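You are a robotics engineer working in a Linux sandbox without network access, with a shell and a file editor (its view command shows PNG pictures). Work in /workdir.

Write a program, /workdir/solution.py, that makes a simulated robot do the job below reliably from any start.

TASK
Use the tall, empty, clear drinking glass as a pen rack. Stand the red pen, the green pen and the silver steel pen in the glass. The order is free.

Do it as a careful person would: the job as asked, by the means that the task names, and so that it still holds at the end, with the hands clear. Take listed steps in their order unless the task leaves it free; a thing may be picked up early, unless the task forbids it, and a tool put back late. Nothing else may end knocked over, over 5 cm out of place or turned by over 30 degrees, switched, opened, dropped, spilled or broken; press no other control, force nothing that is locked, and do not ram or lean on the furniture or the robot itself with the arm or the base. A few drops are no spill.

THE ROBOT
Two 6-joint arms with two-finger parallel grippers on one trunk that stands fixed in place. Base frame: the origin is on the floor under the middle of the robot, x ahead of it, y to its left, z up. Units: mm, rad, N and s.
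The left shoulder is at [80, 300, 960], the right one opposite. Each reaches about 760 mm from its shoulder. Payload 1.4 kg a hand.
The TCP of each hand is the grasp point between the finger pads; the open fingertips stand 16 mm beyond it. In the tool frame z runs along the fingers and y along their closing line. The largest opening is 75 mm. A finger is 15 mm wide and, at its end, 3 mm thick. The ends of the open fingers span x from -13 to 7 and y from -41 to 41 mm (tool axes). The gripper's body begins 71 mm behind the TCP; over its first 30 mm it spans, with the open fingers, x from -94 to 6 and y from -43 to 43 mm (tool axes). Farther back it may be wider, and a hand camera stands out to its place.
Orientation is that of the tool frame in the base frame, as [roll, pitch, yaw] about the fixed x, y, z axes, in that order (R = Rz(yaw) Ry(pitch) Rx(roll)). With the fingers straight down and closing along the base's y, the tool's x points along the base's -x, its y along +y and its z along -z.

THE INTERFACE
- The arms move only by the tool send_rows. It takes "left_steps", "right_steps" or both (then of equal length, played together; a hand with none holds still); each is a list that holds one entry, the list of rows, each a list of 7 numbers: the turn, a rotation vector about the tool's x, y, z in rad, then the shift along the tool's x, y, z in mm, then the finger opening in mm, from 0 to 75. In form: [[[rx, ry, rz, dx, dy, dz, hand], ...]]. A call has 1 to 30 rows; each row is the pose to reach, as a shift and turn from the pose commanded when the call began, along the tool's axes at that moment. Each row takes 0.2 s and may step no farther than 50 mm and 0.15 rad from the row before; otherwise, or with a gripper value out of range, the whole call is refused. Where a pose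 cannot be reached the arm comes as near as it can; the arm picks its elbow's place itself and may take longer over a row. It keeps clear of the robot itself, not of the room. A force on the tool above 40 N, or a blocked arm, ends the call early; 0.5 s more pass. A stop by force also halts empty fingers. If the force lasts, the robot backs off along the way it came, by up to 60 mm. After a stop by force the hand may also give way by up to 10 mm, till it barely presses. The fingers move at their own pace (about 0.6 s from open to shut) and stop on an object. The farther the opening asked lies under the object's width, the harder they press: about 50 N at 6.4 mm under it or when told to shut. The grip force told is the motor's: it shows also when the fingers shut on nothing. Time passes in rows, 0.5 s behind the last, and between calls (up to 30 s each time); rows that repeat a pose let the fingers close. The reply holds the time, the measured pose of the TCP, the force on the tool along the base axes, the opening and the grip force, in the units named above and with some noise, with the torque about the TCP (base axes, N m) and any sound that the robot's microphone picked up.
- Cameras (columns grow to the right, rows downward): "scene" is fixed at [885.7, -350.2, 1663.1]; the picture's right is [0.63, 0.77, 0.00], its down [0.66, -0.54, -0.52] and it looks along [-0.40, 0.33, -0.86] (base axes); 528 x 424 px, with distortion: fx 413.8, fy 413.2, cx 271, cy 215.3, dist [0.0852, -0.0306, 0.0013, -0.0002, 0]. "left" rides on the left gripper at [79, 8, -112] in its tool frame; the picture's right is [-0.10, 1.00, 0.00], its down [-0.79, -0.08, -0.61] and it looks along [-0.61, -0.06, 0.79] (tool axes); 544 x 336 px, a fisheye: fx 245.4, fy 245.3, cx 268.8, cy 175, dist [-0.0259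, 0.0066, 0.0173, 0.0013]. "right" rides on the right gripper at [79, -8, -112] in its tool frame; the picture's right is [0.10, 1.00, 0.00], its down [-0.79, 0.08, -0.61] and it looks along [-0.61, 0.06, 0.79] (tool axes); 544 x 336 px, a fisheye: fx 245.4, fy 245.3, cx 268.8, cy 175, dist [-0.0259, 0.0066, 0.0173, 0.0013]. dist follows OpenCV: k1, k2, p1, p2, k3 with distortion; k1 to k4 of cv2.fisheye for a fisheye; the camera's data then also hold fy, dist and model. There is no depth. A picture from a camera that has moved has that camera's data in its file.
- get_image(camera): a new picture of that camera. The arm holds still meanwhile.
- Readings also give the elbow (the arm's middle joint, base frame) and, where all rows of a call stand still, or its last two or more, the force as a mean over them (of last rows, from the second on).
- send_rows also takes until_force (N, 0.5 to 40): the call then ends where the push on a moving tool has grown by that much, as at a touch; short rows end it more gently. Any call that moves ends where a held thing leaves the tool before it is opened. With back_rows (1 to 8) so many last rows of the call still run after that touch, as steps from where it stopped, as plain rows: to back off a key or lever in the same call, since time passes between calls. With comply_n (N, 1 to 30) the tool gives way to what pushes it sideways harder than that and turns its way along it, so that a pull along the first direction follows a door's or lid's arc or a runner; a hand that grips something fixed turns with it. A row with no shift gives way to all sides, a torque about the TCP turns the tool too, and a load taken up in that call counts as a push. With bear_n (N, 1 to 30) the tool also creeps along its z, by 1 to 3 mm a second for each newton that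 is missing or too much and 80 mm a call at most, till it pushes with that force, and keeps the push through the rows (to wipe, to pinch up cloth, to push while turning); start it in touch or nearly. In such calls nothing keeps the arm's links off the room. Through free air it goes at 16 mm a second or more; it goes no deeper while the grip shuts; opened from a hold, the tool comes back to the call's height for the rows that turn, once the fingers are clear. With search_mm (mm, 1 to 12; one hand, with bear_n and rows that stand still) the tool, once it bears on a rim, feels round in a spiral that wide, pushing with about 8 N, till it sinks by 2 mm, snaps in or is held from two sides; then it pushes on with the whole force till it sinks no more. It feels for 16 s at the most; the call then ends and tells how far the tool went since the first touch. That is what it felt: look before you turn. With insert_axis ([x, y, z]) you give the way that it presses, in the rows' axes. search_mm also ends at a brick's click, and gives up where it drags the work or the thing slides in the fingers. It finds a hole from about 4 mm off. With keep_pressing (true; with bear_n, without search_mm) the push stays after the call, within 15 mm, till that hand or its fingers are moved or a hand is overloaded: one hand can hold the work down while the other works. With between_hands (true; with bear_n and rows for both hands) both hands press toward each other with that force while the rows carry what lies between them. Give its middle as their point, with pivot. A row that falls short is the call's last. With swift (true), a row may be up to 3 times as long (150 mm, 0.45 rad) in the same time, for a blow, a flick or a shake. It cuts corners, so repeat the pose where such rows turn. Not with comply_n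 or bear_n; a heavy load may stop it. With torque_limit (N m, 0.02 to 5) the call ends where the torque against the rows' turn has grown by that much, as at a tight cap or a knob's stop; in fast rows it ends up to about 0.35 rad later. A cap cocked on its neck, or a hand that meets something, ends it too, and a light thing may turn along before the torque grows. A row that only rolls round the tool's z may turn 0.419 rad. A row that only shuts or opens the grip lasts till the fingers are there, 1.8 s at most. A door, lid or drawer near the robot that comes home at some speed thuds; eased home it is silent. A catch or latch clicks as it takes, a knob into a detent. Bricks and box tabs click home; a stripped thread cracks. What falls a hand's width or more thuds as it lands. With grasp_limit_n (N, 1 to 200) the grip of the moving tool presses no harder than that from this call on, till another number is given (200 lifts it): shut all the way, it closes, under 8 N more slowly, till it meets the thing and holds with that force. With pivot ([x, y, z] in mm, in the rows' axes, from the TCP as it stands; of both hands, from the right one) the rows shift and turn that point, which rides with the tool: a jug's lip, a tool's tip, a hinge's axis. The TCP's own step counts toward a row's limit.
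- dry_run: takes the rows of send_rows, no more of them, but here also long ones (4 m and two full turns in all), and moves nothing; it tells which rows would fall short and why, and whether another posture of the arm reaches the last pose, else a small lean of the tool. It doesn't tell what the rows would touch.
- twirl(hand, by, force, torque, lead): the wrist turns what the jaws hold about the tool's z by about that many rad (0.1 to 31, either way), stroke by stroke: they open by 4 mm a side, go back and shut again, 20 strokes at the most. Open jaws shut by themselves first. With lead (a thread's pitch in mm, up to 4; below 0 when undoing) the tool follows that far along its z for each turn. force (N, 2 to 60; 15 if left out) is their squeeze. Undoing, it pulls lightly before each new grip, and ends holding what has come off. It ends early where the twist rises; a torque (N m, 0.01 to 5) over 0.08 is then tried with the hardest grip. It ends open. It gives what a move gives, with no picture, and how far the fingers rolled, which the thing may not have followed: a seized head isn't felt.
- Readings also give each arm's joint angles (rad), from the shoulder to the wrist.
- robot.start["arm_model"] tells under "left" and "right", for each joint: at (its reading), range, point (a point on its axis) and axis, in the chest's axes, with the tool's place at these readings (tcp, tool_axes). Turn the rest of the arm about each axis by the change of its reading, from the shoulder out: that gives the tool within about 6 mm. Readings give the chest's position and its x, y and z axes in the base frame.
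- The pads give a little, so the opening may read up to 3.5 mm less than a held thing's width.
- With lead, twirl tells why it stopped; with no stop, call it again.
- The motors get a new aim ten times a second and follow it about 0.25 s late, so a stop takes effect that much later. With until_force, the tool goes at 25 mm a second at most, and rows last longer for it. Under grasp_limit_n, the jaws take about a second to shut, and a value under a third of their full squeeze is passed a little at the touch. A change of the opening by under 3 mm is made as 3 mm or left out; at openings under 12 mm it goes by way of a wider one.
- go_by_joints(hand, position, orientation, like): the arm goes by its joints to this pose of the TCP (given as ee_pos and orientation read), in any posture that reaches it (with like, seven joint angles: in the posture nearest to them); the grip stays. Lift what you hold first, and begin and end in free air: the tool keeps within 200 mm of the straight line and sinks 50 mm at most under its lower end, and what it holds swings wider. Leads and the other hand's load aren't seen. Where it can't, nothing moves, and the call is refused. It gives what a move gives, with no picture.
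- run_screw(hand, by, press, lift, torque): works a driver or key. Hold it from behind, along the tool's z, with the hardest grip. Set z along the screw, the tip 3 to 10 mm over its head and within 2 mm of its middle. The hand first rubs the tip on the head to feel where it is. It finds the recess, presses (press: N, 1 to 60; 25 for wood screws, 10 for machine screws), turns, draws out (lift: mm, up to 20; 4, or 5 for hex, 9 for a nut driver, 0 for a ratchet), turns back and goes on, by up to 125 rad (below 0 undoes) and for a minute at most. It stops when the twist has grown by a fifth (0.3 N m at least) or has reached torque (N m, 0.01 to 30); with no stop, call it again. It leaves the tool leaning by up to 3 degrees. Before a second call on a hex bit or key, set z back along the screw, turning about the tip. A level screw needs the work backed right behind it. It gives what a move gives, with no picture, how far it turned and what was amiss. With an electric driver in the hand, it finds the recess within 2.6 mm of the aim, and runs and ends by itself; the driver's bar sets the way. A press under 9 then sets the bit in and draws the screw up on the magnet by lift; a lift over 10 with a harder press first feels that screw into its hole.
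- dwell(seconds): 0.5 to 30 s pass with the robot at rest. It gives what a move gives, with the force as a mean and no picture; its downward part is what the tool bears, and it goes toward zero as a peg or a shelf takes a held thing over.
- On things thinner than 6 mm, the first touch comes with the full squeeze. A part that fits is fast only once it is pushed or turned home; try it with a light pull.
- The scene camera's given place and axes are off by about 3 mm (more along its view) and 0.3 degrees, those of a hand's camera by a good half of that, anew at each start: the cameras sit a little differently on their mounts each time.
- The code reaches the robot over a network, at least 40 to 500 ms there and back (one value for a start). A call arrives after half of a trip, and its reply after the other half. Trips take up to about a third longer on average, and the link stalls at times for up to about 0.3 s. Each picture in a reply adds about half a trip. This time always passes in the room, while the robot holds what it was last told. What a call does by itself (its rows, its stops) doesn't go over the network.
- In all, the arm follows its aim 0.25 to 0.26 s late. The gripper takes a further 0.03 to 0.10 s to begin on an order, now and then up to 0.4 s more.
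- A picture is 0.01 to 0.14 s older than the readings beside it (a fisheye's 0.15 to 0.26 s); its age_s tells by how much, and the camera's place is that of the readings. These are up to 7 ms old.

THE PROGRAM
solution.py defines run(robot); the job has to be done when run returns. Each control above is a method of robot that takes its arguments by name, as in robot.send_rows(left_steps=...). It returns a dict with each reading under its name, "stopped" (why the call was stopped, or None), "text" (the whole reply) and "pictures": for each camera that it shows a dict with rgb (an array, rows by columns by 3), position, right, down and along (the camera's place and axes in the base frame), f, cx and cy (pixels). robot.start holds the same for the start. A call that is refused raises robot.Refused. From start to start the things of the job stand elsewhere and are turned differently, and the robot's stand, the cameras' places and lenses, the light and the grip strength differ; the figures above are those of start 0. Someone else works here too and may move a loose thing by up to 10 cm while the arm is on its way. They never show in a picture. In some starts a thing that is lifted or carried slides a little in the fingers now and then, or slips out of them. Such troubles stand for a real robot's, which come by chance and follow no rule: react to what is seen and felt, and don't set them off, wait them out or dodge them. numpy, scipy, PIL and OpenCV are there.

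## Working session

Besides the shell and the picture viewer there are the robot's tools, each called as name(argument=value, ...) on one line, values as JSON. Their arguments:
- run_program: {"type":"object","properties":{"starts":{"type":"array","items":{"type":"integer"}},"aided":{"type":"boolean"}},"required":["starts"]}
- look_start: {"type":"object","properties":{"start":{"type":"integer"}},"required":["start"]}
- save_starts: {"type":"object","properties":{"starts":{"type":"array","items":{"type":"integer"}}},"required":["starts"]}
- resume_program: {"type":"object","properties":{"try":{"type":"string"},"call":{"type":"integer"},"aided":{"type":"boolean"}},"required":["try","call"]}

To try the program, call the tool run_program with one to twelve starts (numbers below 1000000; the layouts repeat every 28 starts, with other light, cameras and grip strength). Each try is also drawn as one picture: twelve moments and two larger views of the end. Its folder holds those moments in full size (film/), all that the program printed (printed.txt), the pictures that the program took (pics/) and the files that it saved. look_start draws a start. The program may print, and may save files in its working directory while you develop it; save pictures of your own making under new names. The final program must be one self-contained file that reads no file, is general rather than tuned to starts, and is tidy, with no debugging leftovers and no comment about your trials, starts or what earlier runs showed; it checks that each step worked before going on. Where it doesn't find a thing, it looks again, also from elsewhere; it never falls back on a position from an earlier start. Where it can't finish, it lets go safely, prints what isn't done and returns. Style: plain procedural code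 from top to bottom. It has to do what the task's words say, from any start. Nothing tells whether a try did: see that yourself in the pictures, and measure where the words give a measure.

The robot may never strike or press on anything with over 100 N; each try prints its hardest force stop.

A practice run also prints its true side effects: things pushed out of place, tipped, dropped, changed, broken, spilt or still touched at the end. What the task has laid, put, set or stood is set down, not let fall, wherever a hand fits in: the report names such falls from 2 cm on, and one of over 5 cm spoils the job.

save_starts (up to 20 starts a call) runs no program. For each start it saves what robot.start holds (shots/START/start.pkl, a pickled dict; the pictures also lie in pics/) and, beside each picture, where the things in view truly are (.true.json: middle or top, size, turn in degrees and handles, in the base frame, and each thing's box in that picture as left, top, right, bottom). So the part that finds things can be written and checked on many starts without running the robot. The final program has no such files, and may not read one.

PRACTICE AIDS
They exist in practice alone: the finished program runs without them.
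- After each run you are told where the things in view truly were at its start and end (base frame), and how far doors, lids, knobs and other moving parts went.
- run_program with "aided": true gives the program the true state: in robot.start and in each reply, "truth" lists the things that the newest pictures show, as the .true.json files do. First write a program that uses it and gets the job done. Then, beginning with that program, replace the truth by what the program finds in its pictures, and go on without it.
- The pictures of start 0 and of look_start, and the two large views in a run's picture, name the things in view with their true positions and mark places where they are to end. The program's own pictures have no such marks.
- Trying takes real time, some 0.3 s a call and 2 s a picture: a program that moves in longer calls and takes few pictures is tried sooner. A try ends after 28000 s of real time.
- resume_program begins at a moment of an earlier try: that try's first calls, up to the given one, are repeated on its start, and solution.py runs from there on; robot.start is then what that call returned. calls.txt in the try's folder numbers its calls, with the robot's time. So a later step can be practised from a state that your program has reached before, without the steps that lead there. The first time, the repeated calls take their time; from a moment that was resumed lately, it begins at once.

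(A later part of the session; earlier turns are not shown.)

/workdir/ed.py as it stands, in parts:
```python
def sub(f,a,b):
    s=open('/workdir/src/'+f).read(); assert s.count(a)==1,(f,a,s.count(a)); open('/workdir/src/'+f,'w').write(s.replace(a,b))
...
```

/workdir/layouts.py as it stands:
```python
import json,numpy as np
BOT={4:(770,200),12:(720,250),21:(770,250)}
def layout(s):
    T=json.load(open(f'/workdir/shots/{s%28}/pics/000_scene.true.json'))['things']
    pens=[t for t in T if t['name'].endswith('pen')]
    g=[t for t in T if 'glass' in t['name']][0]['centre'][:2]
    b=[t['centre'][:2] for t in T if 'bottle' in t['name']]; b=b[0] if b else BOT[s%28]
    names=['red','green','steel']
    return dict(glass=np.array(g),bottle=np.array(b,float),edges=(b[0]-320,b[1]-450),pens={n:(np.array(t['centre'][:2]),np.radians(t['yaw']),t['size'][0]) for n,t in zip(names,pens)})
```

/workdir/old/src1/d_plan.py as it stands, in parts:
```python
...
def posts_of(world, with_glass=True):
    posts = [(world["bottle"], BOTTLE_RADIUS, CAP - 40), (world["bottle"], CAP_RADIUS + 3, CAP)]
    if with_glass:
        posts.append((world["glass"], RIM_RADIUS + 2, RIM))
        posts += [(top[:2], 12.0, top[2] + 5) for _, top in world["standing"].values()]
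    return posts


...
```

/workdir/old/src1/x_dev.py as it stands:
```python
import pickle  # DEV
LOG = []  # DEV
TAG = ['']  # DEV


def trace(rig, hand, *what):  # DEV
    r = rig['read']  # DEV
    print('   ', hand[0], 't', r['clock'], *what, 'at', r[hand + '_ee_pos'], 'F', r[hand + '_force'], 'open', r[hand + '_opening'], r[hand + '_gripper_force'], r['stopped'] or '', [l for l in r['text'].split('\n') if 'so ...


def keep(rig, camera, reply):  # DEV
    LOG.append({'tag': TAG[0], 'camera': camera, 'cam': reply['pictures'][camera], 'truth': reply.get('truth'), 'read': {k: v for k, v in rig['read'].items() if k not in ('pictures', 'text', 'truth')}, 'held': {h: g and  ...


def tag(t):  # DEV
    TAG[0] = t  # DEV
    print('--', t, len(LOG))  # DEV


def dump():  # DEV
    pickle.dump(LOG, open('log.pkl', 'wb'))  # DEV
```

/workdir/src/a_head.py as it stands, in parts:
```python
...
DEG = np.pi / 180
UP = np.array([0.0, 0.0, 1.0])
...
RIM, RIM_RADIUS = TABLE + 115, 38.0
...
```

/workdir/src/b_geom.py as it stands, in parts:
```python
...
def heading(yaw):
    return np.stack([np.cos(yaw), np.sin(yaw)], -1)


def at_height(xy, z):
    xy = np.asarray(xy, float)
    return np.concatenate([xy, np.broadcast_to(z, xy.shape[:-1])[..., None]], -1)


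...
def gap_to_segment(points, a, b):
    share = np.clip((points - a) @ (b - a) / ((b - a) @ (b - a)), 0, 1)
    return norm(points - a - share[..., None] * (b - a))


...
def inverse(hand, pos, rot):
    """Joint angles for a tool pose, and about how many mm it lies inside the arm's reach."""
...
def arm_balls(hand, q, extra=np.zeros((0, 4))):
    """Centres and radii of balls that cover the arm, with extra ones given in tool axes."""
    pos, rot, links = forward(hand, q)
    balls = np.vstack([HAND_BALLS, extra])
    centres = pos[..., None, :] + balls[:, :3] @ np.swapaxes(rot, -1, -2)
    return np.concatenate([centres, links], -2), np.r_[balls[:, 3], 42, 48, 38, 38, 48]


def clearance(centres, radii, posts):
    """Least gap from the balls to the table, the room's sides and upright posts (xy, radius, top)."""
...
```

```bash
cd /workdir && cat src/d_plan* src/e_move* src/x_dev.py
```

```text
# ---------------------------------------------------------------- planning

def grasp_pose(spot, yaw, lean, roll):
    """The tool over a lying pen: x toward yaw, fingers leaning that way, rolled about the pen."""
    rot = turn(2, yaw) @ turn(0, np.pi + roll) @ turn(1, lean)
    return at_height(spot, TABLE + PEN_RADIUS) - on_held_pen(lean, 0)[..., 2:] * rot[..., 2], rot


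def pinch_spot(grasp, pen):
    """Where and at what yaw the fingers take a lying pen, so that grasp["ahead"] of its length lies ahead of them."""
    yaw = pen["yaw"] + grasp["flip"]
    return pen["xy"] + heading(yaw) * (PEN_LENGTH[grasp["name"]] / 2 - grasp["ahead"]), yaw + grasp["skew"]


def hover_offset(rot):
    return 32 * UP - 14 * rot[..., 2]


def grasp_cost(world, name, hand, spot, yaw, lean, roll, least_room=11):
    """How awkward it is to pinch or lay a pen at these spots; infinite where it can't be done."""
    pos, rot = grasp_pose(spot, yaw, lean, roll)
    q, room = inverse(hand, pos, rot)
    room = np.minimum(room, inverse(hand, pos + hover_offset(rot), rot)[1])
    inside = (spot - world["corner"]).min(-1)
    usable = (room > least_room) & (inside > -8)
    gap = np.zeros(len(spot))
    gap[usable] = clearance(*arm_balls(hand, q[usable]), posts_of(world))
    cost = 0.12 * (roll / DEG)**2 + 2.5 * np.maximum(24 - room, 0)
    cost += 1.5 * (np.maximum(24 - gap, 0) + np.maximum(14 - inside, 0))
    for other, pen in world["lying"].items():
        if other != name:
            cost += np.interp(gap_to_segment(spot, *pen_ends(other, pen)), [0, 20, 24, 40], [250, 150, 24, 0])
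    for failure in world["failures"]:
        cost += 25 * (failure["hand"] == hand) * (norm(spot - failure["spot"]) < 20) * (abs(lean - failure["lean"]) < 0.2)
    return np.where(usable & (gap > 6), cost, np.inf)


def footing(glass, down):
    """Where a pen along `down` stands on the glass's floor if it passes the rim off centre, on the side that it leans to."""
    slope = down[..., :2] / down[..., 2:]
    return at_height(glass + 18 * unit(slope) - (RIM - FLOOR) * slope, FLOOR)


def plan_entry(world, hand, lean, ahead):
    """The easiest way for this hand to lead a pen into the glass, leaning away from those that are in it.

    Gives the cost, the tool's orientation, the way that the pen leans, and how far above the glass's
    floor the pen has to be let go for the fingers to stay off the rim.
    """
    glass, tip = world["glass"], on_held_pen(lean, ahead)
    toward = glass - BASE[hand][:2]
    swerve, bearing, slant = combinations(np.arange(-30, 31, 10) * DEG, np.arange(0, 360, 30) * DEG, np.array([7, 13, 19]) * DEG)
    yaw = np.arctan2(toward[1], toward[0]) + swerve
    way = heading(yaw + bearing)
    tilt = Rotation.from_rotvec(slant[:, None] * np.cross(UP, at_height(way, 0))).as_matrix()
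    rot = tilt @ turn(2, yaw) @ turn(1, np.pi / 2 + lean)
    low = footing(glass, -tilt[..., 2]) - rot @ tip
    underside = low[:, None] + FINGER_UNDERSIDE @ np.swapaxes(rot, 1, 2)
    over_rim = abs(norm(underside[..., :2] - glass) - RIM_RADIUS) < 6
    lift = np.where(over_rim, RIM + 1 - underside[..., 2], 0).max(1).clip(0)
    room = gap = np.inf
    for pos in (at_height(glass, RIM + 55) - rot @ tip, low + lift[:, None] * UP):
        q, spare = inverse(hand, pos, rot)
        room = np.minimum(room, spare)
        gap = np.minimum(gap, clearance(*arm_balls(hand, q), posts_of(world, with_glass=False)))
    cost = (0.1 * abs(swerve) + 0.6 * (slant - 7 * DEG)) / DEG + 1.2 * np.maximum(lift - 3, 0)
    cost += np.maximum(20 - room, 0) + 0.5 * np.maximum(32 - room, 0) + np.maximum(35 - gap, 0)
    cost += 3 * (2 - len(world["standing"])) * np.maximum(-way[:, 0], 0)
    for leaning in world["standing"].values():
        cost += 10 * np.maximum(way @ leaning + 0.3, 0) + 30 * np.maximum(-heading(yaw) @ leaning - 0.7, 0)
    cost[(room < 5) | (gap < 12) | (lift > 28)] = np.inf
    best = np.argmin(cost)
    return {"cost": cost[best], "rot": rot[best], "way": way[best], "lift": lift[best]}


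def standing_grasps(world, name, xy, yaw):
    """For pens lying at xy: the cost and (side, flip, lean, roll) of the best grasp that can stand each one up."""
    best, grasps = np.full(len(xy), np.inf), np.zeros((len(xy), 4))
    for hand in SIDE:
        for lean in np.arange(0, 31, 5) * DEG:
            entry = plan_entry(world, hand, lean, PEN_LENGTH[name] - END_GRIP[name])["cost"]
            for flip, roll in zip(*combinations([0, np.pi], np.arange(-12, 13, 4) * DEG)) if np.isfinite(entry) else ():
                spot = xy - heading(yaw + flip) * (PEN_LENGTH[name] / 2 - END_GRIP[name])
                cost = entry + grasp_cost(world, name, hand, spot, yaw + flip, lean, roll)
                better = cost < best
                grasps[better] = SIDE[hand], flip, lean, roll
                best[better] = cost[better]
    return best, grasps


def free_places(world, name):
    """Places (xy, yaw) on the near part of the table where a pen may be laid, and the cost of going on from each."""
    x, y, yaw = combinations(world["corner"][0] + np.arange(35, 170, 22), np.arange(-300, 380, 25), np.arange(0, 180, 15) * DEG)
    xy = np.c_[x, y]
    body = xy[:, None] + heading(yaw)[:, None] * np.linspace(-0.5, 0.5, 9)[:, None] * PEN_LENGTH[name]
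    free = (body > world["corner"] + 26).all((1, 2))
    for post, radius, _ in posts_of(world):
        free &= norm(body - post).min(1) > radius + 40
    for other, pen in world["lying"].items():
        if other != name:
            free &= gap_to_segment(body, *pen_ends(other, pen)).min(1) > 40
    if not free.any():
        raise Setback(f"there is no free place for the {name} pen")
    xy, yaw = xy[free], yaw[free]
    cost = standing_grasps(world, name, xy, yaw)[0]
    cost = np.where(np.isfinite(cost), np.minimum(cost, 100), 100 + 0.3 * norm(xy - xy[np.argmin(cost)]))
    return np.vstack([xy, xy]), np.r_[yaw, yaw + np.pi], np.r_[cost, cost]


def plan_laying(world, grasp, places):
    """The cost and the tool's pose for laying a held pen at the best of these places."""
    name, (xy, yaw, onward) = grasp["name"], places
    spot = xy + heading(yaw) * (PEN_LENGTH[name] / 2 - grasp["ahead"])
    rolls = np.array([-12, 0, 12]) * DEG
    costs = onward + [0.5 * grasp_cost(world, name, grasp["hand"], spot, yaw, grasp["lean"], roll) for roll in rolls]
    i, j = np.unravel_index(np.argmin(costs), costs.shape)
    return costs[i, j], grasp_pose(spot[j], yaw[j], grasp["lean"], rolls[i])


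def plan_fetching(world, name):
    """The best grasp with which a lying pen can be brought to a handier place."""
    pen, half = world["lying"][name], PEN_LENGTH[name] / 2
    places = free_places(world, name)
    flip, skew, lean, roll, shift = combinations(
        [0, np.pi], np.arange(-24, 25, 8) * DEG, np.arange(-45, 31, 5) * DEG, np.arange(-20, 21, 5) * DEG,
        np.linspace(-1, 1, 5) * (half - 28))
    spot = pen["xy"] + heading(pen["yaw"] + flip) * shift[:, None]
    grasps = []
    for hand in SIDE:
        costs = grasp_cost(world, name, hand, spot, pen["yaw"] + flip + skew, lean, roll)
        costs += 0.1 * (abs(lean / DEG) + abs(shift)) + 0.05 * (skew / DEG)**2
        for i in np.argsort(costs)[:min(20, np.isfinite(costs).sum())]:
            grasp = {"name": name, "hand": hand, "flip": flip[i], "skew": skew[i], "lean": lean[i], "roll": roll[i],
                     "ahead": half - shift[i], "fetch": True}
            grasps.append({**grasp, "cost": costs[i] + plan_laying(world, grasp, places)[0]})
    return min(grasps, key=lambda grasp: grasp["cost"], default={"cost": np.inf})


def plan_grasp(world, name):
    """The grasp that takes a lying pen straight to the glass or, where that is much harder, one that fetches it."""
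    pen = world["lying"][name]
    (cost,), ((side, flip, lean, roll),) = standing_grasps(world, name, pen["xy"][None], np.array([pen["yaw"]]))
    grasp = {"name": name, "hand": "left" if side > 0 else "right", "flip": flip, "skew": 0.0, "lean": lean, "roll": roll,
             "ahead": PEN_LENGTH[name] - END_GRIP[name], "fetch": False, "cost": cost}
    bother = 20 + 30 * world["fetches"][name]
    if cost > bother + 15:
        fetching = plan_fetching(world, name)
        if fetching["cost"] + bother < cost:
            return fetching
    return grasp


def plan_watching(world, hand, working_poses):
    """A pose from which this hand's camera sees the glass's mouth, clear of the working arm and unlike other views."""
    mouth = at_height(world["glass"], RIM + 20)
    toward = mouth - BASE[hand]
    yaw, distance, dip = combinations(np.arctan2(toward[1], toward[0]) + np.arange(-40, 41, 10) * DEG,
                                      np.arange(320, 561, 30), np.array([26, 34, 42]) * DEG)
    sight = at_height(heading(yaw) * np.cos(dip)[:, None], -np.sin(dip))
    rot = turn(2, yaw) @ turn(1, np.pi / 2 + dip + 20 * DEG)
    camera = mouth - distance[:, None] * sight
    q, room = inverse(hand, camera - rot @ HAND_CAMERA, rot)
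    balls = arm_balls(hand, q, held_balls(None))
    gap = clearance(*balls, posts_of(world))
    for pose in working_poses:
        gap = np.minimum(gap, gap_between(*balls, *arm_balls(OTHER[hand], inverse(OTHER[hand], *pose)[0])) - 25)
    to_bottle = world["bottle"] - world["glass"]
    cost = 0.15 * distance + 0.5 * np.maximum(70 - gap, 0) + 50 * (sight @ working_poses[-1][1][:, 2])**2
    cost += 0.4 * np.maximum(75 - abs(heading(yaw + np.pi / 2) @ to_bottle), 0)
    for viewpoint in world["viewpoints"]:
        likeness = sight @ unit(mouth - viewpoint)
        cost += 50 * likeness**2 + 150 * likeness**12
    cost[(room < 10) | (gap < 35)] = np.inf
    best = np.argmin(cost)
    if np.isinf(cost[best]):
        raise Setback(f"the {hand} hand has no place to watch from")
    return camera[best] - rot[best] @ HAND_CAMERA, rot[best]


def plan_route(world, hand, start, goal, other_q, grasp):
    """Joint angles along a short way from start to goal that keeps clear of everything, and a pen over the table."""
    def drawn_back(q, rise, pull):
        pos, rot, _ = forward(hand, q)
        via, room = inverse(hand, pos + rise * UP - pull * at_height(heading(q[0]), 0), rot)
        return via if room > 3 else q

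    detours = [(0, 0), (40, 0), (40, -40), (80, 20), (40, 80), (140, 50), (90, 140), (200, 100), (170, 200)]
    other_balls = arm_balls(OTHER[hand], other_q, held_balls(None))
    best_cost, best = np.inf, None
    for first in [drawn_back(start, *detour) for detour in detours]:
        for second in [drawn_back(goal, *detour) for detour in detours]:
            corners = [start, first, second, goal]
            legs = [np.linspace(a, b, int(abs(b - a).max() / 0.04) + 2)[1:] for a, b in zip(corners, corners[1:])]
            path = np.vstack([start] + legs)
            centres, radii = arm_balls(hand, path, held_balls(grasp))
            gap = np.minimum(clearance(centres, radii, posts_of(world)), gap_between(centres, radii, *other_balls) - 15)
            risk = (np.maximum(45 - gap, 0) / 8)**2
            if grasp is not None:
                pen = centres[:, radii == PEN_RADIUS].mean(1)
                risk += np.maximum(50 - (pen[:, :2] - world["corner"]).min(1), 0) / 15
            cost = norm(np.diff(centres, axis=0)).max(-1) @ (1 + risk[1:])
            if gap.min() > min(10, gap[0] - 2, gap[-1] - 2) and cost < best_cost:
                best_cost, best = cost, path
    if best is None:
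        raise Setback(f"there is no clear way for the {hand} hand")
    return best


# ---------------------------------------------------------------- moving

def tool_pose(rig, hand):
    return pose_in(rig["read"], hand)


def joint_angles(rig, hand):
    return inverse(hand, *tool_pose(rig, hand))[0]


def place_of(rig, hand, point):
    """Where a point that is given in tool axes is now."""
    pos, rot = tool_pose(rig, hand)
    return pos + rot @ point


def look(rig, camera):
    reply = rig["robot"].get_image(camera=camera)
    keep(rig, camera, reply)  # DEV
    return prepare(reply["pictures"][camera], camera, rig["read"])


def come_to_rest(rig, hand):
    """Wait until the soft arm has stopped swinging."""
    for _ in range(6):
        before = tool_pose(rig, hand)[0]
        rig["read"] = rig["robot"].dwell(seconds=0.5)
        if norm(tool_pose(rig, hand)[0] - before) < 2:
            break
        trace(rig, hand, 'SWING', (tool_pose(rig, hand)[0] - before).round(1))  # DEV


def follow(rig, hand, positions, rotations):
    """Lead the tool through these poses. Rows count from the measured pose, which takes up the joints' lag."""
    (pos, rot), start = tool_pose(rig, hand), joint_angles(rig, hand)
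    reachable = np.clip(inverse(hand, positions, rotations)[0], JOINT_LOW + 0.02, JOINT_HIGH - 0.02)
    positions, rotations, _ = forward(hand, reachable)
    for first in range(0, len(positions), 30):
        ps, rs = positions[first:first + 30], rotations[first:first + 30]
        turns = Rotation.from_matrix(rot.T @ rs).as_rotvec()
        rows = np.c_[turns, (ps - pos) @ rot, np.full(len(ps), rig["grip"][hand])]
        rig["read"] = rig["robot"].send_rows(**{hand + "_steps": [rows.tolist()]})
        trace(rig, hand, len(rows), (ps[-1] - pos).round(1), (tool_pose(rig, hand)[0] - ps[-1]).round(1))  # DEV
        stopped, pos, rot = rig["read"]["stopped"], ps[-1], rs[-1]
        if stopped:
            break
    if stopped or abs(reachable - start).max() > 0.1:
        come_to_rest(rig, hand)
    if rig["held"][hand] and rig["read"][hand + "_opening"] < PINCHED[0]:
        rig["held"][hand] = None
        raise Setback(f"the pen has slipped out of the {hand} hand")
    if stopped:
        raise Setback(f"the {hand} hand was stopped: {stopped}")


def glide(rig, hand, pos, rot):
    """Move the tool slowly along a straight line, and more slowly where the joints of a stretched arm would race."""
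    def poses(count):
        share = np.linspace(0, 1, count + 1)[:, None]
        return start + share * (pos - start), start_rot @ Rotation.from_rotvec(share * twist).as_matrix()

    start, start_rot = tool_pose(rig, hand)
    twist = Rotation.from_matrix(start_rot.T @ rot).as_rotvec()
    joint_rate = 10 * abs(np.diff(inverse(hand, *poses(10))[0], axis=0)).max()
    positions, rotations = poses(int(max(norm(pos - start) / 12, norm(twist) / 0.06, joint_rate / 0.05)) + 1)
    follow(rig, hand, positions[1:], rotations[1:])


def nudge(rig, hand, shift):
    pos, rot = tool_pose(rig, hand)
    glide(rig, hand, pos + shift, rot)


def settle(rig, hand, pos, rot):
    """Go to a near pose, closely but for its height."""
    glide(rig, hand, pos, rot)
    for _ in range(2):
        error = pos - tool_pose(rig, hand)[0]
        if norm(error * [1, 1, 0.3]) > 3.5:
            nudge(rig, hand, error * [1, 1, 0.5])


def lower(rig, hand, point, top, goal):
    """Lower a point of the tool along the line from top to goal; tells whether something held it up on the way.

    The soft arm shows a touch by no longer following. Going from rest, its friction takes up some of the command first.
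    """
    overdrive = -12.0
    for _ in range(40):
        here = place_of(rig, hand, point)
        height = here[2] - goal[2]
        if height < 2 or overdrive > 10:
            break
        step = np.clip(height - 34, 6, 6 if overdrive > 0 else 20)
        aim = goal + (top - goal) * np.clip((height - step) / (top[2] - goal[2]), 0, 1)
        astray = (aim - here)[:2]
        nudge(rig, hand, at_height(0.7 * astray * (norm(astray) > 2), -step))
        sunk = here[2] - place_of(rig, hand, point)[2]
        if sunk > 0.35 * step or sunk < -3:
            overdrive = np.clip(min(step - sunk, sunk), -8, 0)
        else:
            overdrive = min(overdrive + step - sunk, max(overdrive, 0) + 6.5)
    return overdrive > 10


def withdraw(rig, hand, shift):
    """Raise the tool by this shift, also where it has been pressing down."""
    goal = tool_pose(rig, hand)[0] + shift
    nudge(rig, hand, 20 * UP)
    for _ in range(3):
        rest = goal - tool_pose(rig, hand)[0]
        if rest[2] > 8:
            nudge(rig, hand, rest)


def travel(rig, world, hand, pos, rot):
    """Go to a far pose around whatever stands in the way."""
    start, (goal, room) = joint_angles(rig, hand), inverse(hand, pos, rot)
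    if room < 0:
        raise Setback(f"a pose is out of the {hand} arm's reach")
    if abs(goal - start).max() < 0.08:
        return
    path = plan_route(world, hand, start, goal, joint_angles(rig, OTHER[hand]), rig["held"][hand])
    positions, rotations, _ = forward(hand, path)
    twists = Rotation.from_matrix(np.swapaxes(rotations[:-1], 1, 2) @ rotations[1:]).magnitude()
    steps = [norm(np.diff(positions, axis=0)) / 32, twists / 0.11, abs(np.diff(path, axis=0)).max(1) / 0.11]
    rows = np.r_[0, np.cumsum(np.max(steps, 0) + 1e-6)]
    share = np.linspace(0, 1, int(rows[-1] * 1.2) + 3)[1:]
    eased = rows[-1] * (share - 0.055 * np.sin(2 * np.pi * share))
    follow(rig, hand, *forward(hand, np.stack([np.interp(eased, rows, joint) for joint in path.T], -1))[:2])


def set_grip(rig, hand, opening):
    rig["grip"][hand] = opening
    pos, rot = tool_pose(rig, hand)
    follow(rig, hand, np.array([pos] * 2), np.array([rot] * 2))


def park(rig, world, hand):
    """Take a hand off to its side of the table."""
    rot = turn(2, 0.35 * SIDE[hand]) @ turn(1, np.pi - 0.2) @ turn(2, 0.6 * SIDE[hand])
    travel(rig, world, hand, np.array([310.0, 400.0 * SIDE[hand], 960.0]), rot)


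import pickle, time, traceback  # DEV
LOG = []  # DEV
OUT = [None]  # DEV
def out(*a): print(*a, file=OUT[0], flush=True)  # DEV
TAG = ['']  # DEV
np.set_printoptions(suppress=True, precision=2, linewidth=200)  # DEV
def trace(rig, hand, *what):  # DEV
    r = rig['read']  # DEV
    out('      ', hand[0], 't', r['clock'], *what, 'at', r[hand + '_ee_pos'], 'F', r[hand + '_force'], 'open', r[hand + '_opening'], r[hand + '_gripper_force'], r['stopped'] or '', [l for l in r['text'].split('\n') if 'sound' in l.lower()] or '')  # DEV
def keep(rig, camera, reply):  # DEV
    LOG.append({'tag': TAG[0], 'camera': camera, 'cam': reply['pictures'][camera], 'truth': reply.get('truth'), 'read': {k: v for k, v in rig['read'].items() if k not in ('pictures', 'text', 'truth')}, 'held': {h: g and dict(g) for h, g in rig['held'].items()}, 'world': pickle.loads(pickle.dumps({k: v for k, v in WORLD[0].items()}))})  # DEV
    T = [(t['name'][:5], [int(v) for v in t['centre']], int(t['yaw']), t['tilt']) for t in reply.get('truth') or [] if t['name'].endswith('pen') or 'glass' in t['name']]  # DEV
    out('   pic', len(LOG) - 1, camera, *T)  # DEV
def tag(t):  # DEV
    TAG[0] = t  # DEV
    out('--', t)  # DEV
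def note(*a):  # DEV
    out('  ', *[{k: (round(float(x), 2) if isinstance(x, (float, np.floating)) else x) for k, x in v.items()} if isinstance(v, dict) else round(float(v), 2) if isinstance(v, (float, np.floating)) else v for v in a])  # DEV
WORLD = [None]  # DEV
SETBACKS = []  # DEV
def dump():  # DEV
    pickle.dump(LOG, open('log.pkl', 'wb'))  # DEV
```

```bash
cd /workdir && cat src/f_job*; cat ed.py lib.py
```

```text
# ---------------------------------------------------------------- looking round

def take_stock(world, cam, found):
    """Add to the world what this picture shows of the things that are not yet in `found`."""
    if cam["model"] != "fisheye":
        world["edges"] = np.where(np.isnan(world["edges"]), find_corner(cam), world["edges"])
    elif "glass" in found:
        cam = aimed_at_glass(cam, world) or cam
    if "bottle" not in found:
        place, score = find_bottle(cam)
        note('bottle', place, score, world['edges'])  # DEV
        if score > BOTTLE_MATCH:
            world["bottle"] = place
            found.add("bottle")
    if "glass" not in found:
        place, score = find_glass(cam, WORK_CENTRE + [60, 0], WORK_REACH, world["bottle"])
        note('glass', place, score)  # DEV
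        if score > GLASS_MATCH:
            world["glass"] = place
            found.add("glass")
    corner = np.where(np.isnan(world["edges"]), WORK_CENTRE - WORK_REACH, world["edges"])
    for name in ("red", "green", "steel"):
        if name not in found:
            pen = search_table(cam, world, name, corner)
            note(name, pen)  # DEV
            if pen["score"] > PEN_MATCH + 0.15 * (name in world["standing"]):
                world["lying"][name] = pen
                found.add(name)
    # Where an edge is not seen, the table is only known to reach as far as the things on it.
    things = [pen["xy"] - 10 for pen in world["lying"].values()] + [world["glass"] - FOOT_RADIUS, world["corner"]]
    world["corner"] = np.where(np.isnan(world["edges"]), np.min(things, 0), world["edges"])


def survey(rig, world):
    """Find the things afresh. Where one is missing, look again with each arm elsewhere, and with its camera too."""
    world["lying"], found = {}, set()
    tag('survey')  # DEV
    take_stock(world, look(rig, "scene"), found)
    found |= world["confirmed"]
    for hand, x, y, yaw in LOOKOUTS:
        if len(found) == len(PEN_LENGTH) + 2:
            break
        tag('lookout')  # DEV
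        rot = turn(2, yaw) @ turn(1, np.pi - 25 * DEG)
        rig["grip"][hand] = WIDE
        travel(rig, world, hand, np.array([x, y, 1115.0]) - rot @ HAND_CAMERA, rot)
        for camera in ("scene", hand):
            take_stock(world, look(rig, camera), found)
        park(rig, world, hand)
    if "glass" not in found:
        raise Setback("the glass is not seen standing on the table")


# ---------------------------------------------------------------- picking up and laying down

def look_closely(cam, grasp, pen):
    """A lying pen as a close picture shows it, placed by the end that is nearer to the fingers."""
    name, half = grasp["name"], PEN_LENGTH[grasp["name"]] / 2
    seen = trace_pen(cam, name, pen)
    inward = seen["yaw"] + grasp["flip"] + np.pi * (grasp["ahead"] < half)
    shift = find_pen_end(cam, seen["xy"] - half * heading(inward), inward)
    seen = trace_pen(cam, name, {**seen, "xy": seen["xy"] + shift * heading(inward)})
    note('close', seen, seen['xy'] - pen['xy'], (seen['yaw'] - pen['yaw']) / DEG, shift)  # DEV
    if seen["score"] < TRACE_MATCH:
        raise Setback(f"the {name} pen is not seen between the fingers")
    return seen


def pinch_pose(grasp, pen):
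    return grasp_pose(*pinch_spot(grasp, pen), grasp["lean"], grasp["roll"])


def hover(rig, world, grasp):
    """Bring the open hand over a lying pen. Gives the pen and the table's edges as its camera shows them."""
    hand, name, pen = grasp["hand"], grasp["name"], world["lying"][grasp["name"]]
    pos, rot = pinch_pose(grasp, pen)
    tag('hover ' + name)  # DEV
    rig["grip"][hand] = OPEN
    travel(rig, world, hand, pos + hover_offset(rot), rot)
    settle(rig, hand, pos + hover_offset(rot), rot)
    cam, edges = table_only(look(rig, hand), [(world["corner"] - 10, yaw) for yaw in (0, np.pi / 2)], 30, 9 * DEG)
    seen = find_lying_pen(cam, name, pen["xy"], 45, pen["yaw"] + np.arange(-15, 16, 5) * DEG)
    note('hover', seen, seen['xy'] - pen['xy'], (seen['yaw'] - pen['yaw']) / DEG)  # DEV
    if seen["score"] < PEN_MATCH or norm(seen["xy"] - pen["xy"]) > 45:
        world["doubts"][name].append(pen["xy"])
        raise Setback(f"the {name} pen is not under the hand")
    return look_closely(cam, grasp, seen), edges


def straddle(rig, world, grasp, pen, edges):
    """Set the open fingertips on the table astride a pen. Gives how much more of it lies ahead than was planned."""
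    hand, name = grasp["hand"], grasp["name"]
    planned = pinch_spot(grasp, world["lying"][name])[0]
    for attempt in range(3):
        (spot, yaw), (pos, rot) = pinch_spot(grasp, pen), pinch_pose(grasp, pen)
        cost = grasp_cost(world, name, hand, spot[None], np.array([yaw]), grasp["lean"], grasp["roll"], least_room=0)
        if norm(spot - planned) > 25 and np.isinf(cost[0]):
            raise Setback(f"the {name} pen lies too far from where it was seen")
        tag('touch ' + name)  # DEV
        settle(rig, hand, pos + hover_offset(rot), rot)
        touched = lower(rig, hand, np.zeros(3), pos + UP, pos - 14 * UP)
        height_error = pos[2] + OPEN / 2 * abs(np.sin(grasp["roll"])) - tool_pose(rig, hand)[0][2]
        cam = shifted_camera(look(rig, hand), touched * height_error * UP)
        pen = look_closely(table_only(cam, edges, 9, 3 * DEG)[0], grasp, pen)
        spot, seen_yaw = pinch_spot(grasp, pen)
        miss = spot - place_of(rig, hand, on_held_pen(grasp["lean"], 0))[:2]
        along, beside = miss @ heading(seen_yaw), miss @ heading(seen_yaw + np.pi / 2)
        note('miss', along, beside, (seen_yaw - yaw) / DEG, touched, height_error)  # DEV
        if abs(along) < 4 + attempt + 6 * grasp["fetch"] and abs(beside) < 7 + attempt and abs(seen_yaw - yaw) < 0.2:
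            return along
        withdraw(rig, hand, hover_offset(rot))
    raise Setback(f"the fingers do not get astride the {name} pen")


def pick(rig, world, grasp):
    """Pinch a lying pen and lift it. A grasp that does not work is noted, so that the next plan differs."""
    hand, name = grasp["hand"], grasp["name"]
    world["failures"].append({**grasp, "spot": pinch_spot(grasp, world["lying"][name])[0]})
    grasp["ahead"] += straddle(rig, world, grasp, *hover(rig, world, grasp))
    tag('shut ' + name)  # DEV
    for opening in (26.0, 16.0, SHUT):
        set_grip(rig, hand, opening)
    if PINCHED[0] < rig["read"][hand + "_opening"] < PINCHED[1]:
        rig["held"][hand] = grasp
        grasp["origin"] = tool_pose(rig, hand)
        del world["lying"][name]
        world["standing"].pop(name, None)
        world["confirmed"].discard(name)
    else:
        set_grip(rig, hand, OPEN)
    withdraw(rig, hand, hover_offset(tool_pose(rig, hand)[1]))
    if not rig["held"][hand]:
        raise Setback(f"the fingers have not shut on the {name} pen")
    world["failures"].pop()


def set_down(rig, hand, pos):
    """Lower the hand toward pos until it touches, let go and withdraw."""
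    lower(rig, hand, np.zeros(3), pos + UP, pos - 14 * UP)
    rig["held"][hand] = None
    set_grip(rig, hand, AJAR + 5)
    withdraw(rig, hand, hover_offset(tool_pose(rig, hand)[1]))


def lay(rig, world, grasp):
    """Lay a held pen on the table where it is handy for the next grasp, or else back where it was."""
    hand, name = grasp["hand"], grasp["name"]
    tag('lay ' + name)  # DEV
    cost, (pos, rot) = plan_laying(world, grasp, free_places(world, name))
    if np.isinf(cost):
        pos, rot = grasp["origin"]
    park(rig, world, OTHER[hand])
    travel(rig, world, hand, pos + hover_offset(rot), rot)
    settle(rig, hand, pos + hover_offset(rot), rot)
    set_down(rig, hand, pos)
    world["fetches"][name] += 1


# ---------------------------------------------------------------- standing a pen in the glass

def entry_for(world, grasp):
    """The plan for leading a held pen into the glass, with the tool's pose high over it."""
    entry = plan_entry(world, grasp["hand"], grasp["lean"], grasp["ahead"])
    if np.isinf(entry["cost"]):
        raise Setback(f"the {grasp['name']} pen can't be stood with this grasp")
    pos = at_height(world["glass"], RIM + 55) - entry["rot"] @ on_held_pen(grasp["lean"], grasp["ahead"])
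    return {**entry, "pose": (pos, entry["rot"])}


def check_glass(rig, world):
    """A new picture of the scene, in which the glass has to be where it was."""
    cam = look(rig, "scene")
    (_, here), (place, best) = (find_glass(cam, world["glass"], reach, world["bottle"]) for reach in (6, 130))
    note('glass', here, place - world['glass'], best)  # DEV
    if best > max(GLASS_MATCH + 0.05, here + 0.1):
        world["glass"], moved = place, norm(place - world["glass"])
        if moved > 20:
            raise Setback("the glass has been moved")
    return cam


def post_watcher(rig, world, grasp):
    """Bring the free hand to where its camera shows the glass clearly. Gives its picture and one of the scene."""
    hand, name = OTHER[grasp["hand"]], grasp["name"]
    working_poses = [pinch_pose(grasp, world["lying"][name]), entry_for(world, grasp)["pose"]]
    tag('watch')  # DEV
    rig["grip"][hand] = WIDE
    for _ in range(3):
        travel(rig, world, hand, *plan_watching(world, hand, working_poses))
        set_grip(rig, hand, WIDE)
        rig["read"] = rig["robot"].dwell(seconds=4.0)
        cam, scene = look(rig, hand), check_glass(rig, world)
        aimed = aimed_at_glass(cam, world, margin=0.05)
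        if aimed:
            return {"scene": without_pen(scene, name, world["lying"][name]), hand: aimed}
        world["viewpoints"].append(cam["position"])
    raise Setback(f"the {hand} hand's camera does not show the glass")


def look_again(rig, world, before):
    """Each of the earlier pictures of the glass, paired with a new one from the same place."""
    return [(cam, check_glass(rig, world) if camera == "scene" else look(rig, camera)) for camera, cam in before.items()]


def centre_pen(rig, world, grasp, entry, before):
    """Bring a held pen's lower end just over the middle of the glass. Gives that end and its direction in tool axes."""
    hand, tip = grasp["hand"], on_held_pen(grasp["lean"], grasp["ahead"])
    down = unit(tip - on_held_pen(grasp["lean"], 0))
    wanted = entry["rot"] @ down
    for attempt in range(4):
        pos, rot = tool_pose(rig, hand)
        views = look_again(rig, world, before)
        seen_tip, seen_down, sightings = find_held_pen(views, grasp["name"], pos + rot @ tip, rot @ down)
        if sightings < (2 if attempt == 0 and grasp["tries"] < 2 else 1):
            raise Setback(f"the {grasp['name']} pen is not seen clearly over the glass")
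        tip, down = (seen_tip - pos) @ rot, seen_down @ rot
        top = at_height(world["glass"] + 5 * entry["way"], RIM + 25)
        note('centre', seen_tip - top, np.arccos(seen_down @ wanted) / DEG)  # DEV
        if attempt > 0 and norm((seen_tip - top)[:2]) < 6 + attempt and seen_down[2] < -np.cos(26 * DEG):
            return tip, down
        skew = np.cross(seen_down, wanted)
        for share in (1.0, 0.7, 0.4) if norm(skew) > 4 * DEG else ():
            righted = Rotation.from_rotvec(share * skew).as_matrix() @ rot
            if inverse(hand, top - np.outer([0, 120], UP) - righted @ tip, np.array([righted] * 2))[1].min() > 9:
                rot = righted
                break
        settle(rig, hand, top - rot @ tip, rot)
    raise Setback(f"the {grasp['name']} pen does not come to the middle of the glass")


def lead_in(rig, world, grasp, before):
    """Lead a held pen down to the floor of the glass. Gives the way that it leans there."""
    hand, name = grasp["hand"], grasp["name"]
    tag('lifted')  # DEV
    check_glass(rig, world)
    entry = entry_for(world, grasp)
    tag('above ' + name)  # DEV
    note(entry['way'], entry['lift'], entry['cost'])  # DEV
    travel(rig, world, hand, *entry["pose"])
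    settle(rig, hand, *entry["pose"])
    tip, down = centre_pen(rig, world, grasp, entry, before)
    goal = footing(world["glass"], tool_pose(rig, hand)[1] @ down) + (entry["lift"] - 5) * UP
    tag('bottom ' + name)  # DEV
    if lower(rig, hand, tip, at_height(world["glass"] + 5 * entry["way"], RIM), goal):
        nudge(rig, hand, 12 * UP)
    height = place_of(rig, hand, tip)[2] - FLOOR
    note('height', height, entry['lift'])  # DEV
    if height > max(entry["lift"] + 8, 20) + 4 * grasp["tries"]:
        raise Setback(f"the {name} pen is held up in the glass")
    check_glass(rig, world)
    return entry["way"]


def stand(rig, world, grasp, before):
    """Stand a held pen in the glass and let it go."""
    hand, name = grasp["hand"], grasp["name"]
    for grasp["tries"] in range(3):
        try:
            world["standing"][name] = lead_in(rig, world, grasp, before)
            break
        except Setback as setback:
            print("Once more:", setback)
            out("Once more:", setback)  # DEV
            tip = place_of(rig, hand, on_held_pen(grasp["lean"], grasp["ahead"]))
            if norm(tip[:2] - world["glass"]) < 140 and tip[2] < RIM + 45 and tool_pose(rig, hand)[0][2] > RIM - 20:
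                withdraw(rig, hand, (RIM + 55 - tip[2]) * UP)
            if not rig["held"][hand]:
                raise
    else:
        world["viewpoints"].append(before[OTHER[hand]]["position"])
        raise Setback(f"the {name} pen does not go into the glass")
    tag('release ' + name)  # DEV
    rig["held"][hand] = None
    set_grip(rig, hand, AJAR)
    withdraw(rig, hand, 65 * UP)


def confirm(rig, world, grasp, before):
    """Take the hand away and see whether the pen stands in the glass."""
    park(rig, world, grasp["hand"])
    tag('confirm ' + grasp['name'])  # DEV
    if any([leans_in_glass(*view, world["glass"]) for view in look_again(rig, world, before)]):
        world["confirmed"].add(grasp["name"])


# ---------------------------------------------------------------- the job

def choose_grasp(world):
    """A grasp for the next pen. One that has often not been caught waits its turn."""
    failed = [failure["name"] for failure in world["failures"]]
    for name in sorted(PEN_LENGTH, key=lambda name: failed.count(name) // 3):
        if name in world["lying"]:
            grasp = plan_grasp(world, name)
            note(grasp)  # DEV
            if np.isfinite(grasp["cost"]):
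                return grasp
    raise Setback("no pen lies within reach")


def move_one_pen(rig, world):
    """Stand the next pen in the glass, or bring it to a handier place."""
    grasp = choose_grasp(world)
    if grasp["fetch"]:
        pick(rig, world, grasp)
        lay(rig, world, grasp)
    else:
        before = post_watcher(rig, world, grasp)
        pick(rig, world, grasp)
        stand(rig, world, grasp, before)
        confirm(rig, world, grasp, before)


def clear_hands(rig, world):
    """Raise a hand that is down at the table, lay down a pen that is still held, and take both hands aside."""
    rig["read"] = rig["robot"].dwell(seconds=1.0)
    for hand in SIDE:
        pos, rot = tool_pose(rig, hand)
        if pos[2] < TABLE + 40:
            withdraw(rig, hand, hover_offset(rot))
        if rig["held"][hand]:
            lay(rig, world, rig["held"][hand])
    for hand in SIDE:
        park(rig, world, hand)


def run(robot):
    rig = {"robot": robot, "read": robot.start, "grip": dict.fromkeys(SIDE, OPEN), "held": dict.fromkeys(SIDE)}
    world = {"glass": NOWHERE, "bottle": NOWHERE, "edges": np.full(2, np.nan), "corner": NOWHERE,
             "lying": {}, "standing": {}, "confirmed": set(), "fetches": dict.fromkeys(PEN_LENGTH, 0), "failures": [],
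             "doubts": {name: [] for name in PEN_LENGTH}, "viewpoints": [robot.start["pictures"]["scene"]["position"]]}
    WORLD[0] = world; OUT[0] = open('dev.txt', 'w')  # DEV
    for rounds_left in reversed(range(24)):
        try:
            clear_hands(rig, world)
            survey(rig, world)
            if not world["lying"] or rounds_left < 3:
                break
            move_one_pen(rig, world)
        except (Setback, robot.Refused) as setback:
            print("Starting afresh:", setback)
            SETBACKS.append(1); out("Starting afresh:", setback)  # DEV
            if len(SETBACKS) > 6: break  # DEV
        except Exception:  # DEV
            print(traceback.format_exc()); break  # DEV
    dump()  # DEV
    for name in PEN_LENGTH:
        if name in world["confirmed"] and name not in world["lying"]:
            print(f"The {name} pen stands in the glass.")
        else:
            print(f"Not done: the {name} pen is not seen standing in the glass.")
def sub(f,a,b):
    s=open('/workdir/src/'+f).read(); assert s.count(a)==1,(f,a,s.count(a)); open('/workdir/src/'+f,'w').write(s.replace(a,b))
def between(f,a,b,new):
    s=open('/workdir/src/'+f).read(); i=s.index(a); j=s.index(b,i) if b else len(s); open('/workdir/src/'+f,'w').write(s[:i]+new+s[j:])
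import pickle,time,sys,json,glob,os,re
exec(''.join(open('/workdir/src/'+f).read() for f in ['a_head.py','b_geom.py','x_dev.py','c_vision.py','d_plan.py','e_move.py','f_job.py']))
from layouts import layout
from montage import montage
from cam import big,draw
```

```bash
cd /workdir && cat tmp/lostest.py; echo ------; cat tmp/sighttest.py; echo ------; cat tmp/d.sh; echo -----; cat tmp/hoverstat.py; ls runs | tail -20; df -h /workdir | tail -1; nproc
```

```text
import sys; sys.path.insert(0,'.')
from lib import *
from multiprocessing import Pool
CAMS=np.array([pickle.load(open(f,'rb'))['pictures']['scene']['position'] for f in glob.glob('shots/*/start.pkl')])
def los(cam,pt,balls): 
    c,r=balls; return (gap_to_segment(c,np.array(cam),pt)-r).min()
def one(s):
    L=layout(s); res=[]
    sc=np.array(pickle.load(open(f'shots/{s}/start.pkl','rb'))['pictures']['scene']['position'])
    w=dict(glass=L['glass'],bottle=L['bottle'],corner=np.array(L['edges'])+[8,3],standing={},viewpoints=[sc],fetches=dict.fromkeys(PEN_LENGTH,0),failures=[],lying={n:dict(xy=v[0],yaw=v[1]) for n,v in L['pens'].items()})
    for n in PEN_LENGTH:
        for k in range(3):
            g=plan_grasp(w,n); pose=pinch_pose(g,w['lying'][n])
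            if g['fetch']:
                c,(pos,rot)=plan_laying(w,g,free_places(w,n)); m=pos+rot@on_held_pen(g['lean'],g['ahead']-PEN_LENGTH[n]/2); d=rot@(on_held_pen(g['lean'],1)-on_held_pen(g['lean'],0))
                w['lying'][n]=dict(xy=m[:2],yaw=np.arctan2(d[1],d[0])); w['fetches'][n]+=1
            else:
                e=entry_for(w,g); h=g['hand']; pt=at_height(w['glass'],RIM+70)
                a=los(sc,pt,arm_balls(h,inverse(h,*e['pose'])[0],held_balls(None)))
                try:
                    wp=plan_watching(w,OTHER[h],[pose,e['pose']]); b=min(los(sc,p,arm_balls(OTHER[h],inverse(OTHER[h],*wp)[0],held_balls(None))) for p in (pt,pt-45*UP,pt-100*UP))
                    cp=wp[0]+wp[1]@HAND_CAMERA; ang=np.arccos(unit(cp-pt)@unit(sc-pt))/DEG; dist=norm(cp-pt)
                except Setback: b=ang=dist=-999
                res.append((s,n,round(a),round(b),round(ang),round(dist),sc.round()))
                w['standing'][n]=e['way']; del w['lying'][n]; break
    return res
print(np.percentile(CAMS,[0,5,25,50,75,95,100],axis=0))
with Pool(2) as p: R=sum(p.map(one,range(int(sys.argv[1]))),[])
for k in (2,3,4):
    print(k,[r[:6] for r in sorted(R,key=lambda r:r[k])[:8]])
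------
import sys; sys.path.insert(0,'.')
from lib import *
import lib; N=[]; lib.note=lambda *a:N.append(a)
from multiprocessing import Pool
S=pickle.load(open('tmp/held.pkl','rb')); C=pickle.load(open('tmp/conf.pkl','rb'))
def P(e): return prepare(e['cam'],e['camera'],e['read'])
def B(s):
    name=s['grasp']['name']; w=s['bw']['world']; lib.GLASS_MATCH=0
    return without_pen(P(s['bs']),name,w['lying'][name]),aimed_at_glass(P(s['bw']),w)
def one(k):
    s=S[k]; w=s['world']; name=s['grasp']['name']; N.clear()
    views=list(zip(B(s),(P(s['scene']),P(s['watch']))))
    tip,d,seen=find_held_pen(views,name,s['tip'],s['down']); sc=N[-1][1]; aim=N[0][3:]
    N.clear()
    if s['n']==1:
        for v in views: leans_in_glass(*v,w['glass'])
    mid=tip-d*PEN_LENGTH[name]/2; true=s['tip']-s['down']*PEN_LENGTH[name]/2+s['off']
    return dict(k=k,name=name,sc=sc,err=mid-true,aim=aim,null=[n[1] for n in N])
def conf(s):
    w=s['world']; name=s['grasp']['name']; a,b=B(s); N.clear()
    leans_in_glass(a,P(s['scene']),w['glass'])
    if s['same']<3: leans_in_glass(b,P(s['watch']),w['glass'])
    return s['run'][-2:],name,[round(float(n[1]),2) for n in N if n[0]=='leans']
with Pool(2) as p: R=p.map(one,[k for k,s in enumerate(S) if s['same']<3]); Q=p.map(conf,C)
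E=np.array([r['err'] for r in R]); print(np.median(E,0),E.std(0),abs(E).max(0),'scores',np.percentile([r['sc'] for r in R],[0,5,25,50],axis=0).T.ravel())
A=np.array([r['aim'] for r in R[::2]]); print('aim',np.sort(A[:,0])[:8],np.sort(A[:,0]-A[:,1])[:8])
print('null',np.sort([r['null'] for r in R if r['null']],0)[-12:].T)
print(Q)
------
#!/bin/bash
# usage: d.sh run_start from,to
a=(${1//_/ }); f=$(printf "runs/%03d_start%s/dev.txt" ${a[0]} ${a[1]})
if [ -z "$2" ]; then grep -n 'Once more\|afresh\|^--' $f | cut -c1-90 | tr '\n' ' ' | sed 's/:-- /:/g'; echo; else
sed -n "$2" $f | sed -e "s/array//g; s/[()']//g; s/  */ /g; s/\.\([] ,]\)/\1/g" | cut -c1-${3:-210}; fi
-----
import sys; sys.path.insert(0,'.')
from lib import *
from numpy import array, inf, nan
R=[]
for d in sorted(sum([glob.glob(f'runs/{int(r):03d}_*') for r in sys.argv[1].split(',')],[])):
    if not os.path.exists(d+'/log.pkl'): continue
    L=pickle.load(open(d+'/log.pkl','rb')); cur=None
    for l in open(d+'/dev.txt'):
        l=l.strip()
        if l.startswith("{'name'"): g=eval(l)
        m=re.match(r'pic (\d+)',l)
        if m: e=L[int(m.group(1))]; idx=int(m.group(1))
        if l.startswith('close'):
            xy=eval(l[6:l.index('}')+1])['xy']; name=e['tag'].split()[1]; pen=e['world']['lying'][name]
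            T=[t for t in e['truth'] or [] if t['name'].endswith('pen') and t['centre'][2]<790 and norm(np.array(t['centre'][:2])-pen['xy'])<25]
            u=heading(pen['yaw']+g['flip']); v=heading(pen['yaw']+g['flip']+np.pi/2)
            if e['tag'].startswith('hover'): cur=dict(d=d,i=idx,lean=g['lean']/DEG,h=xy-pen['xy'],ok=bool(T),e=e)
            else: t=xy-pen['xy']; cur['ok']&=bool(T); cur['t']=t; cur['u']=u; cur['v']=v; cur['true']=np.array(T[0]['centre'][:2])-pen['xy'] if T else None
        if l.startswith('miss'): cur['dz']=float(l.split()[-1])
        if l.startswith('-- shut') and cur['ok']: R.append(cur)
print(len(R))
for lo,hi in [(-50,-32),(-32,-18),(-18,-2),(-2,12),(12,35)]:
    Q=[r for r in R if lo<r['lean']<=hi]
    h,t,hv,tv=[np.array([r[a]@r[b] for r in Q]) for a,b in ('hu','tu','hv','tv')]; dz=np.array([r['dz'] for r in Q])
    k=np.polyfit(h,t,1)
    print(lo,hi,len(Q),'hover along %.0f±%.0f'%(h.mean(),h.std()),'touch %.0f±%.0f'%(t.mean(),t.std()),'diff %.0f±%.0f max %.0f'%((t-h).mean(),(t-h).std(),abs(t-h).max()),'fit',k,'res %.1f'%(t-np.polyval(k,h)).std(),'| side %.0f±%.0f diff ±%.1f'%(hv.mean(),hv.std(),(tv-hv).std()),'dz %.1f±%.1f'%(dz.mean(),dz.std()), 'corr',np.polyfit(dz,t-h,1))
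print('hand error',np.percentile([norm(r['t']-r['true']) for r in R],[50,90,98,100]), 'dz',np.percentile([r['dz'] for r in R],[0,5,50,95,100]))
014_start158
014_start159
014_start160
014_start161
014_start162
014_start163
015_start161
016_start161
017_start159
017_start161
017_start164
017_start165
017_start166
017_start167
017_start168
017_start172
017_start176
017_start179
017_start186
017_start189
/dev/vda        252G  5.7G   76G   7% /
2
```

```bash
cd /workdir && export OMP_NUM_THREADS=1 && cp -r src old/src_before_fixes && python - <<'EOF'
from ed import *
sub('d_plan.py','''def plan_entry(world, hand, lean, ahead):''','''def hiding_cost(world, centres, radii):
    """A cost for balls that come between the scene camera and the glass or a pen that hangs over it."""
    gaps = [gap_to_segment(centres, world["viewpoints"][0], at_height(world["glass"], RIM + z)) for z in (0, 60)]
    return 0.5 * np.clip(15 - (np.minimum(*gaps) - radii).min(-1), 0, 60)


def plan_entry(world, hand, lean, ahead):''')
sub('d_plan.py','''    room = gap = np.inf
    for pos in (at_height(glass, RIM + 55) - rot @ tip, low + lift[:, None] * UP):
        q, spare = inverse(hand, pos, rot)
        room = np.minimum(room, spare)
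        gap = np.minimum(gap, clearance(*arm_balls(hand, q), posts_of(world, with_glass=False)))
    cost = (0.1 * abs(swerve) + 0.6 * (slant - 7 * DEG)) / DEG + 1.2 * np.maximum(lift - 3, 0)
''','''    room = gap = np.inf
    for pos in (low + lift[:, None] * UP, at_height(glass, RIM + 55) - rot @ tip):
        q, spare = inverse(hand, pos, rot)
        balls = arm_balls(hand, q)
        room, gap = np.minimum(room, spare), np.minimum(gap, clearance(*balls, posts_of(world, with_glass=False)))
    cost = (0.1 * abs(swerve) + 0.6 * (slant - 7 * DEG)) / DEG + 1.2 * np.maximum(lift - 3, 0)
    cost += 0.5 * hiding_cost(world, *balls)
''')
sub('d_plan.py','np.arange(320, 561, 30)','np.arange(320, 681, 30)')
sub('d_plan.py','''    cost += 0.4 * np.maximum(75 - abs(heading(yaw + np.pi / 2) @ to_bottle), 0)
''','''    cost += 0.4 * np.maximum(75 - abs(heading(yaw + np.pi / 2) @ to_bottle), 0) + 2 * hiding_cost(world, *balls)
''')
EOF
time python tmp/lostest.py 120
```

```text
[[ 186.7  -623.9  1402.4 ]
 [ 267.51 -530.76 1436.12]
 [ 797.82 -448.15 1522.42]
 [ 920.   -272.8  1587.9 ]
 [ 989.17  223.53 1651.4 ]
 [1164.37  598.38 1701.53]
 [1368.1   897.   1923.6 ]]
2 [(84, 'green', -14, 320, 53, 600), (84, 'steel', -11, 320, 53, 600), (84, 'red', -3, 320, 53, 600), (53, 'steel', 0, 150, 92, 301), (104, 'steel', 1, 200, 78, 361), (48, 'steel', 3, 201, 79, 361), (73, 'steel', 5, 209, 90, 361), (21, 'red', 6, 338, 74, 510)]
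3 [(31, 'red', 36, 9, 35, 331), (31, 'green', 46, 9, 35, 331), (97, 'red', 62, 45, 43, 301), (35, 'steel', 28, 55, 48, 331), (35, 'red', 44, 55, 48, 331), (72, 'red', 49, 63, 52, 301), (90, 'red', 62, 65, 34, 391), (97, 'steel', 35, 65, 36, 450)]
4 [(40, 'green', 36, 119, 34, 540), (90, 'red', 62, 65, 34, 391), (31, 'red', 36, 9, 35, 331), (31, 'green', 46, 9, 35, 331), (97, 'steel', 35, 65, 36, 450), (53, 'red', 35, 97, 37, 450), (53, 'green', 48, 125, 37, 510), (90, 'green', 43, 199, 38, 570)]
real	2m9.303s
user	4m12.585s
sys	0m1.556s
```

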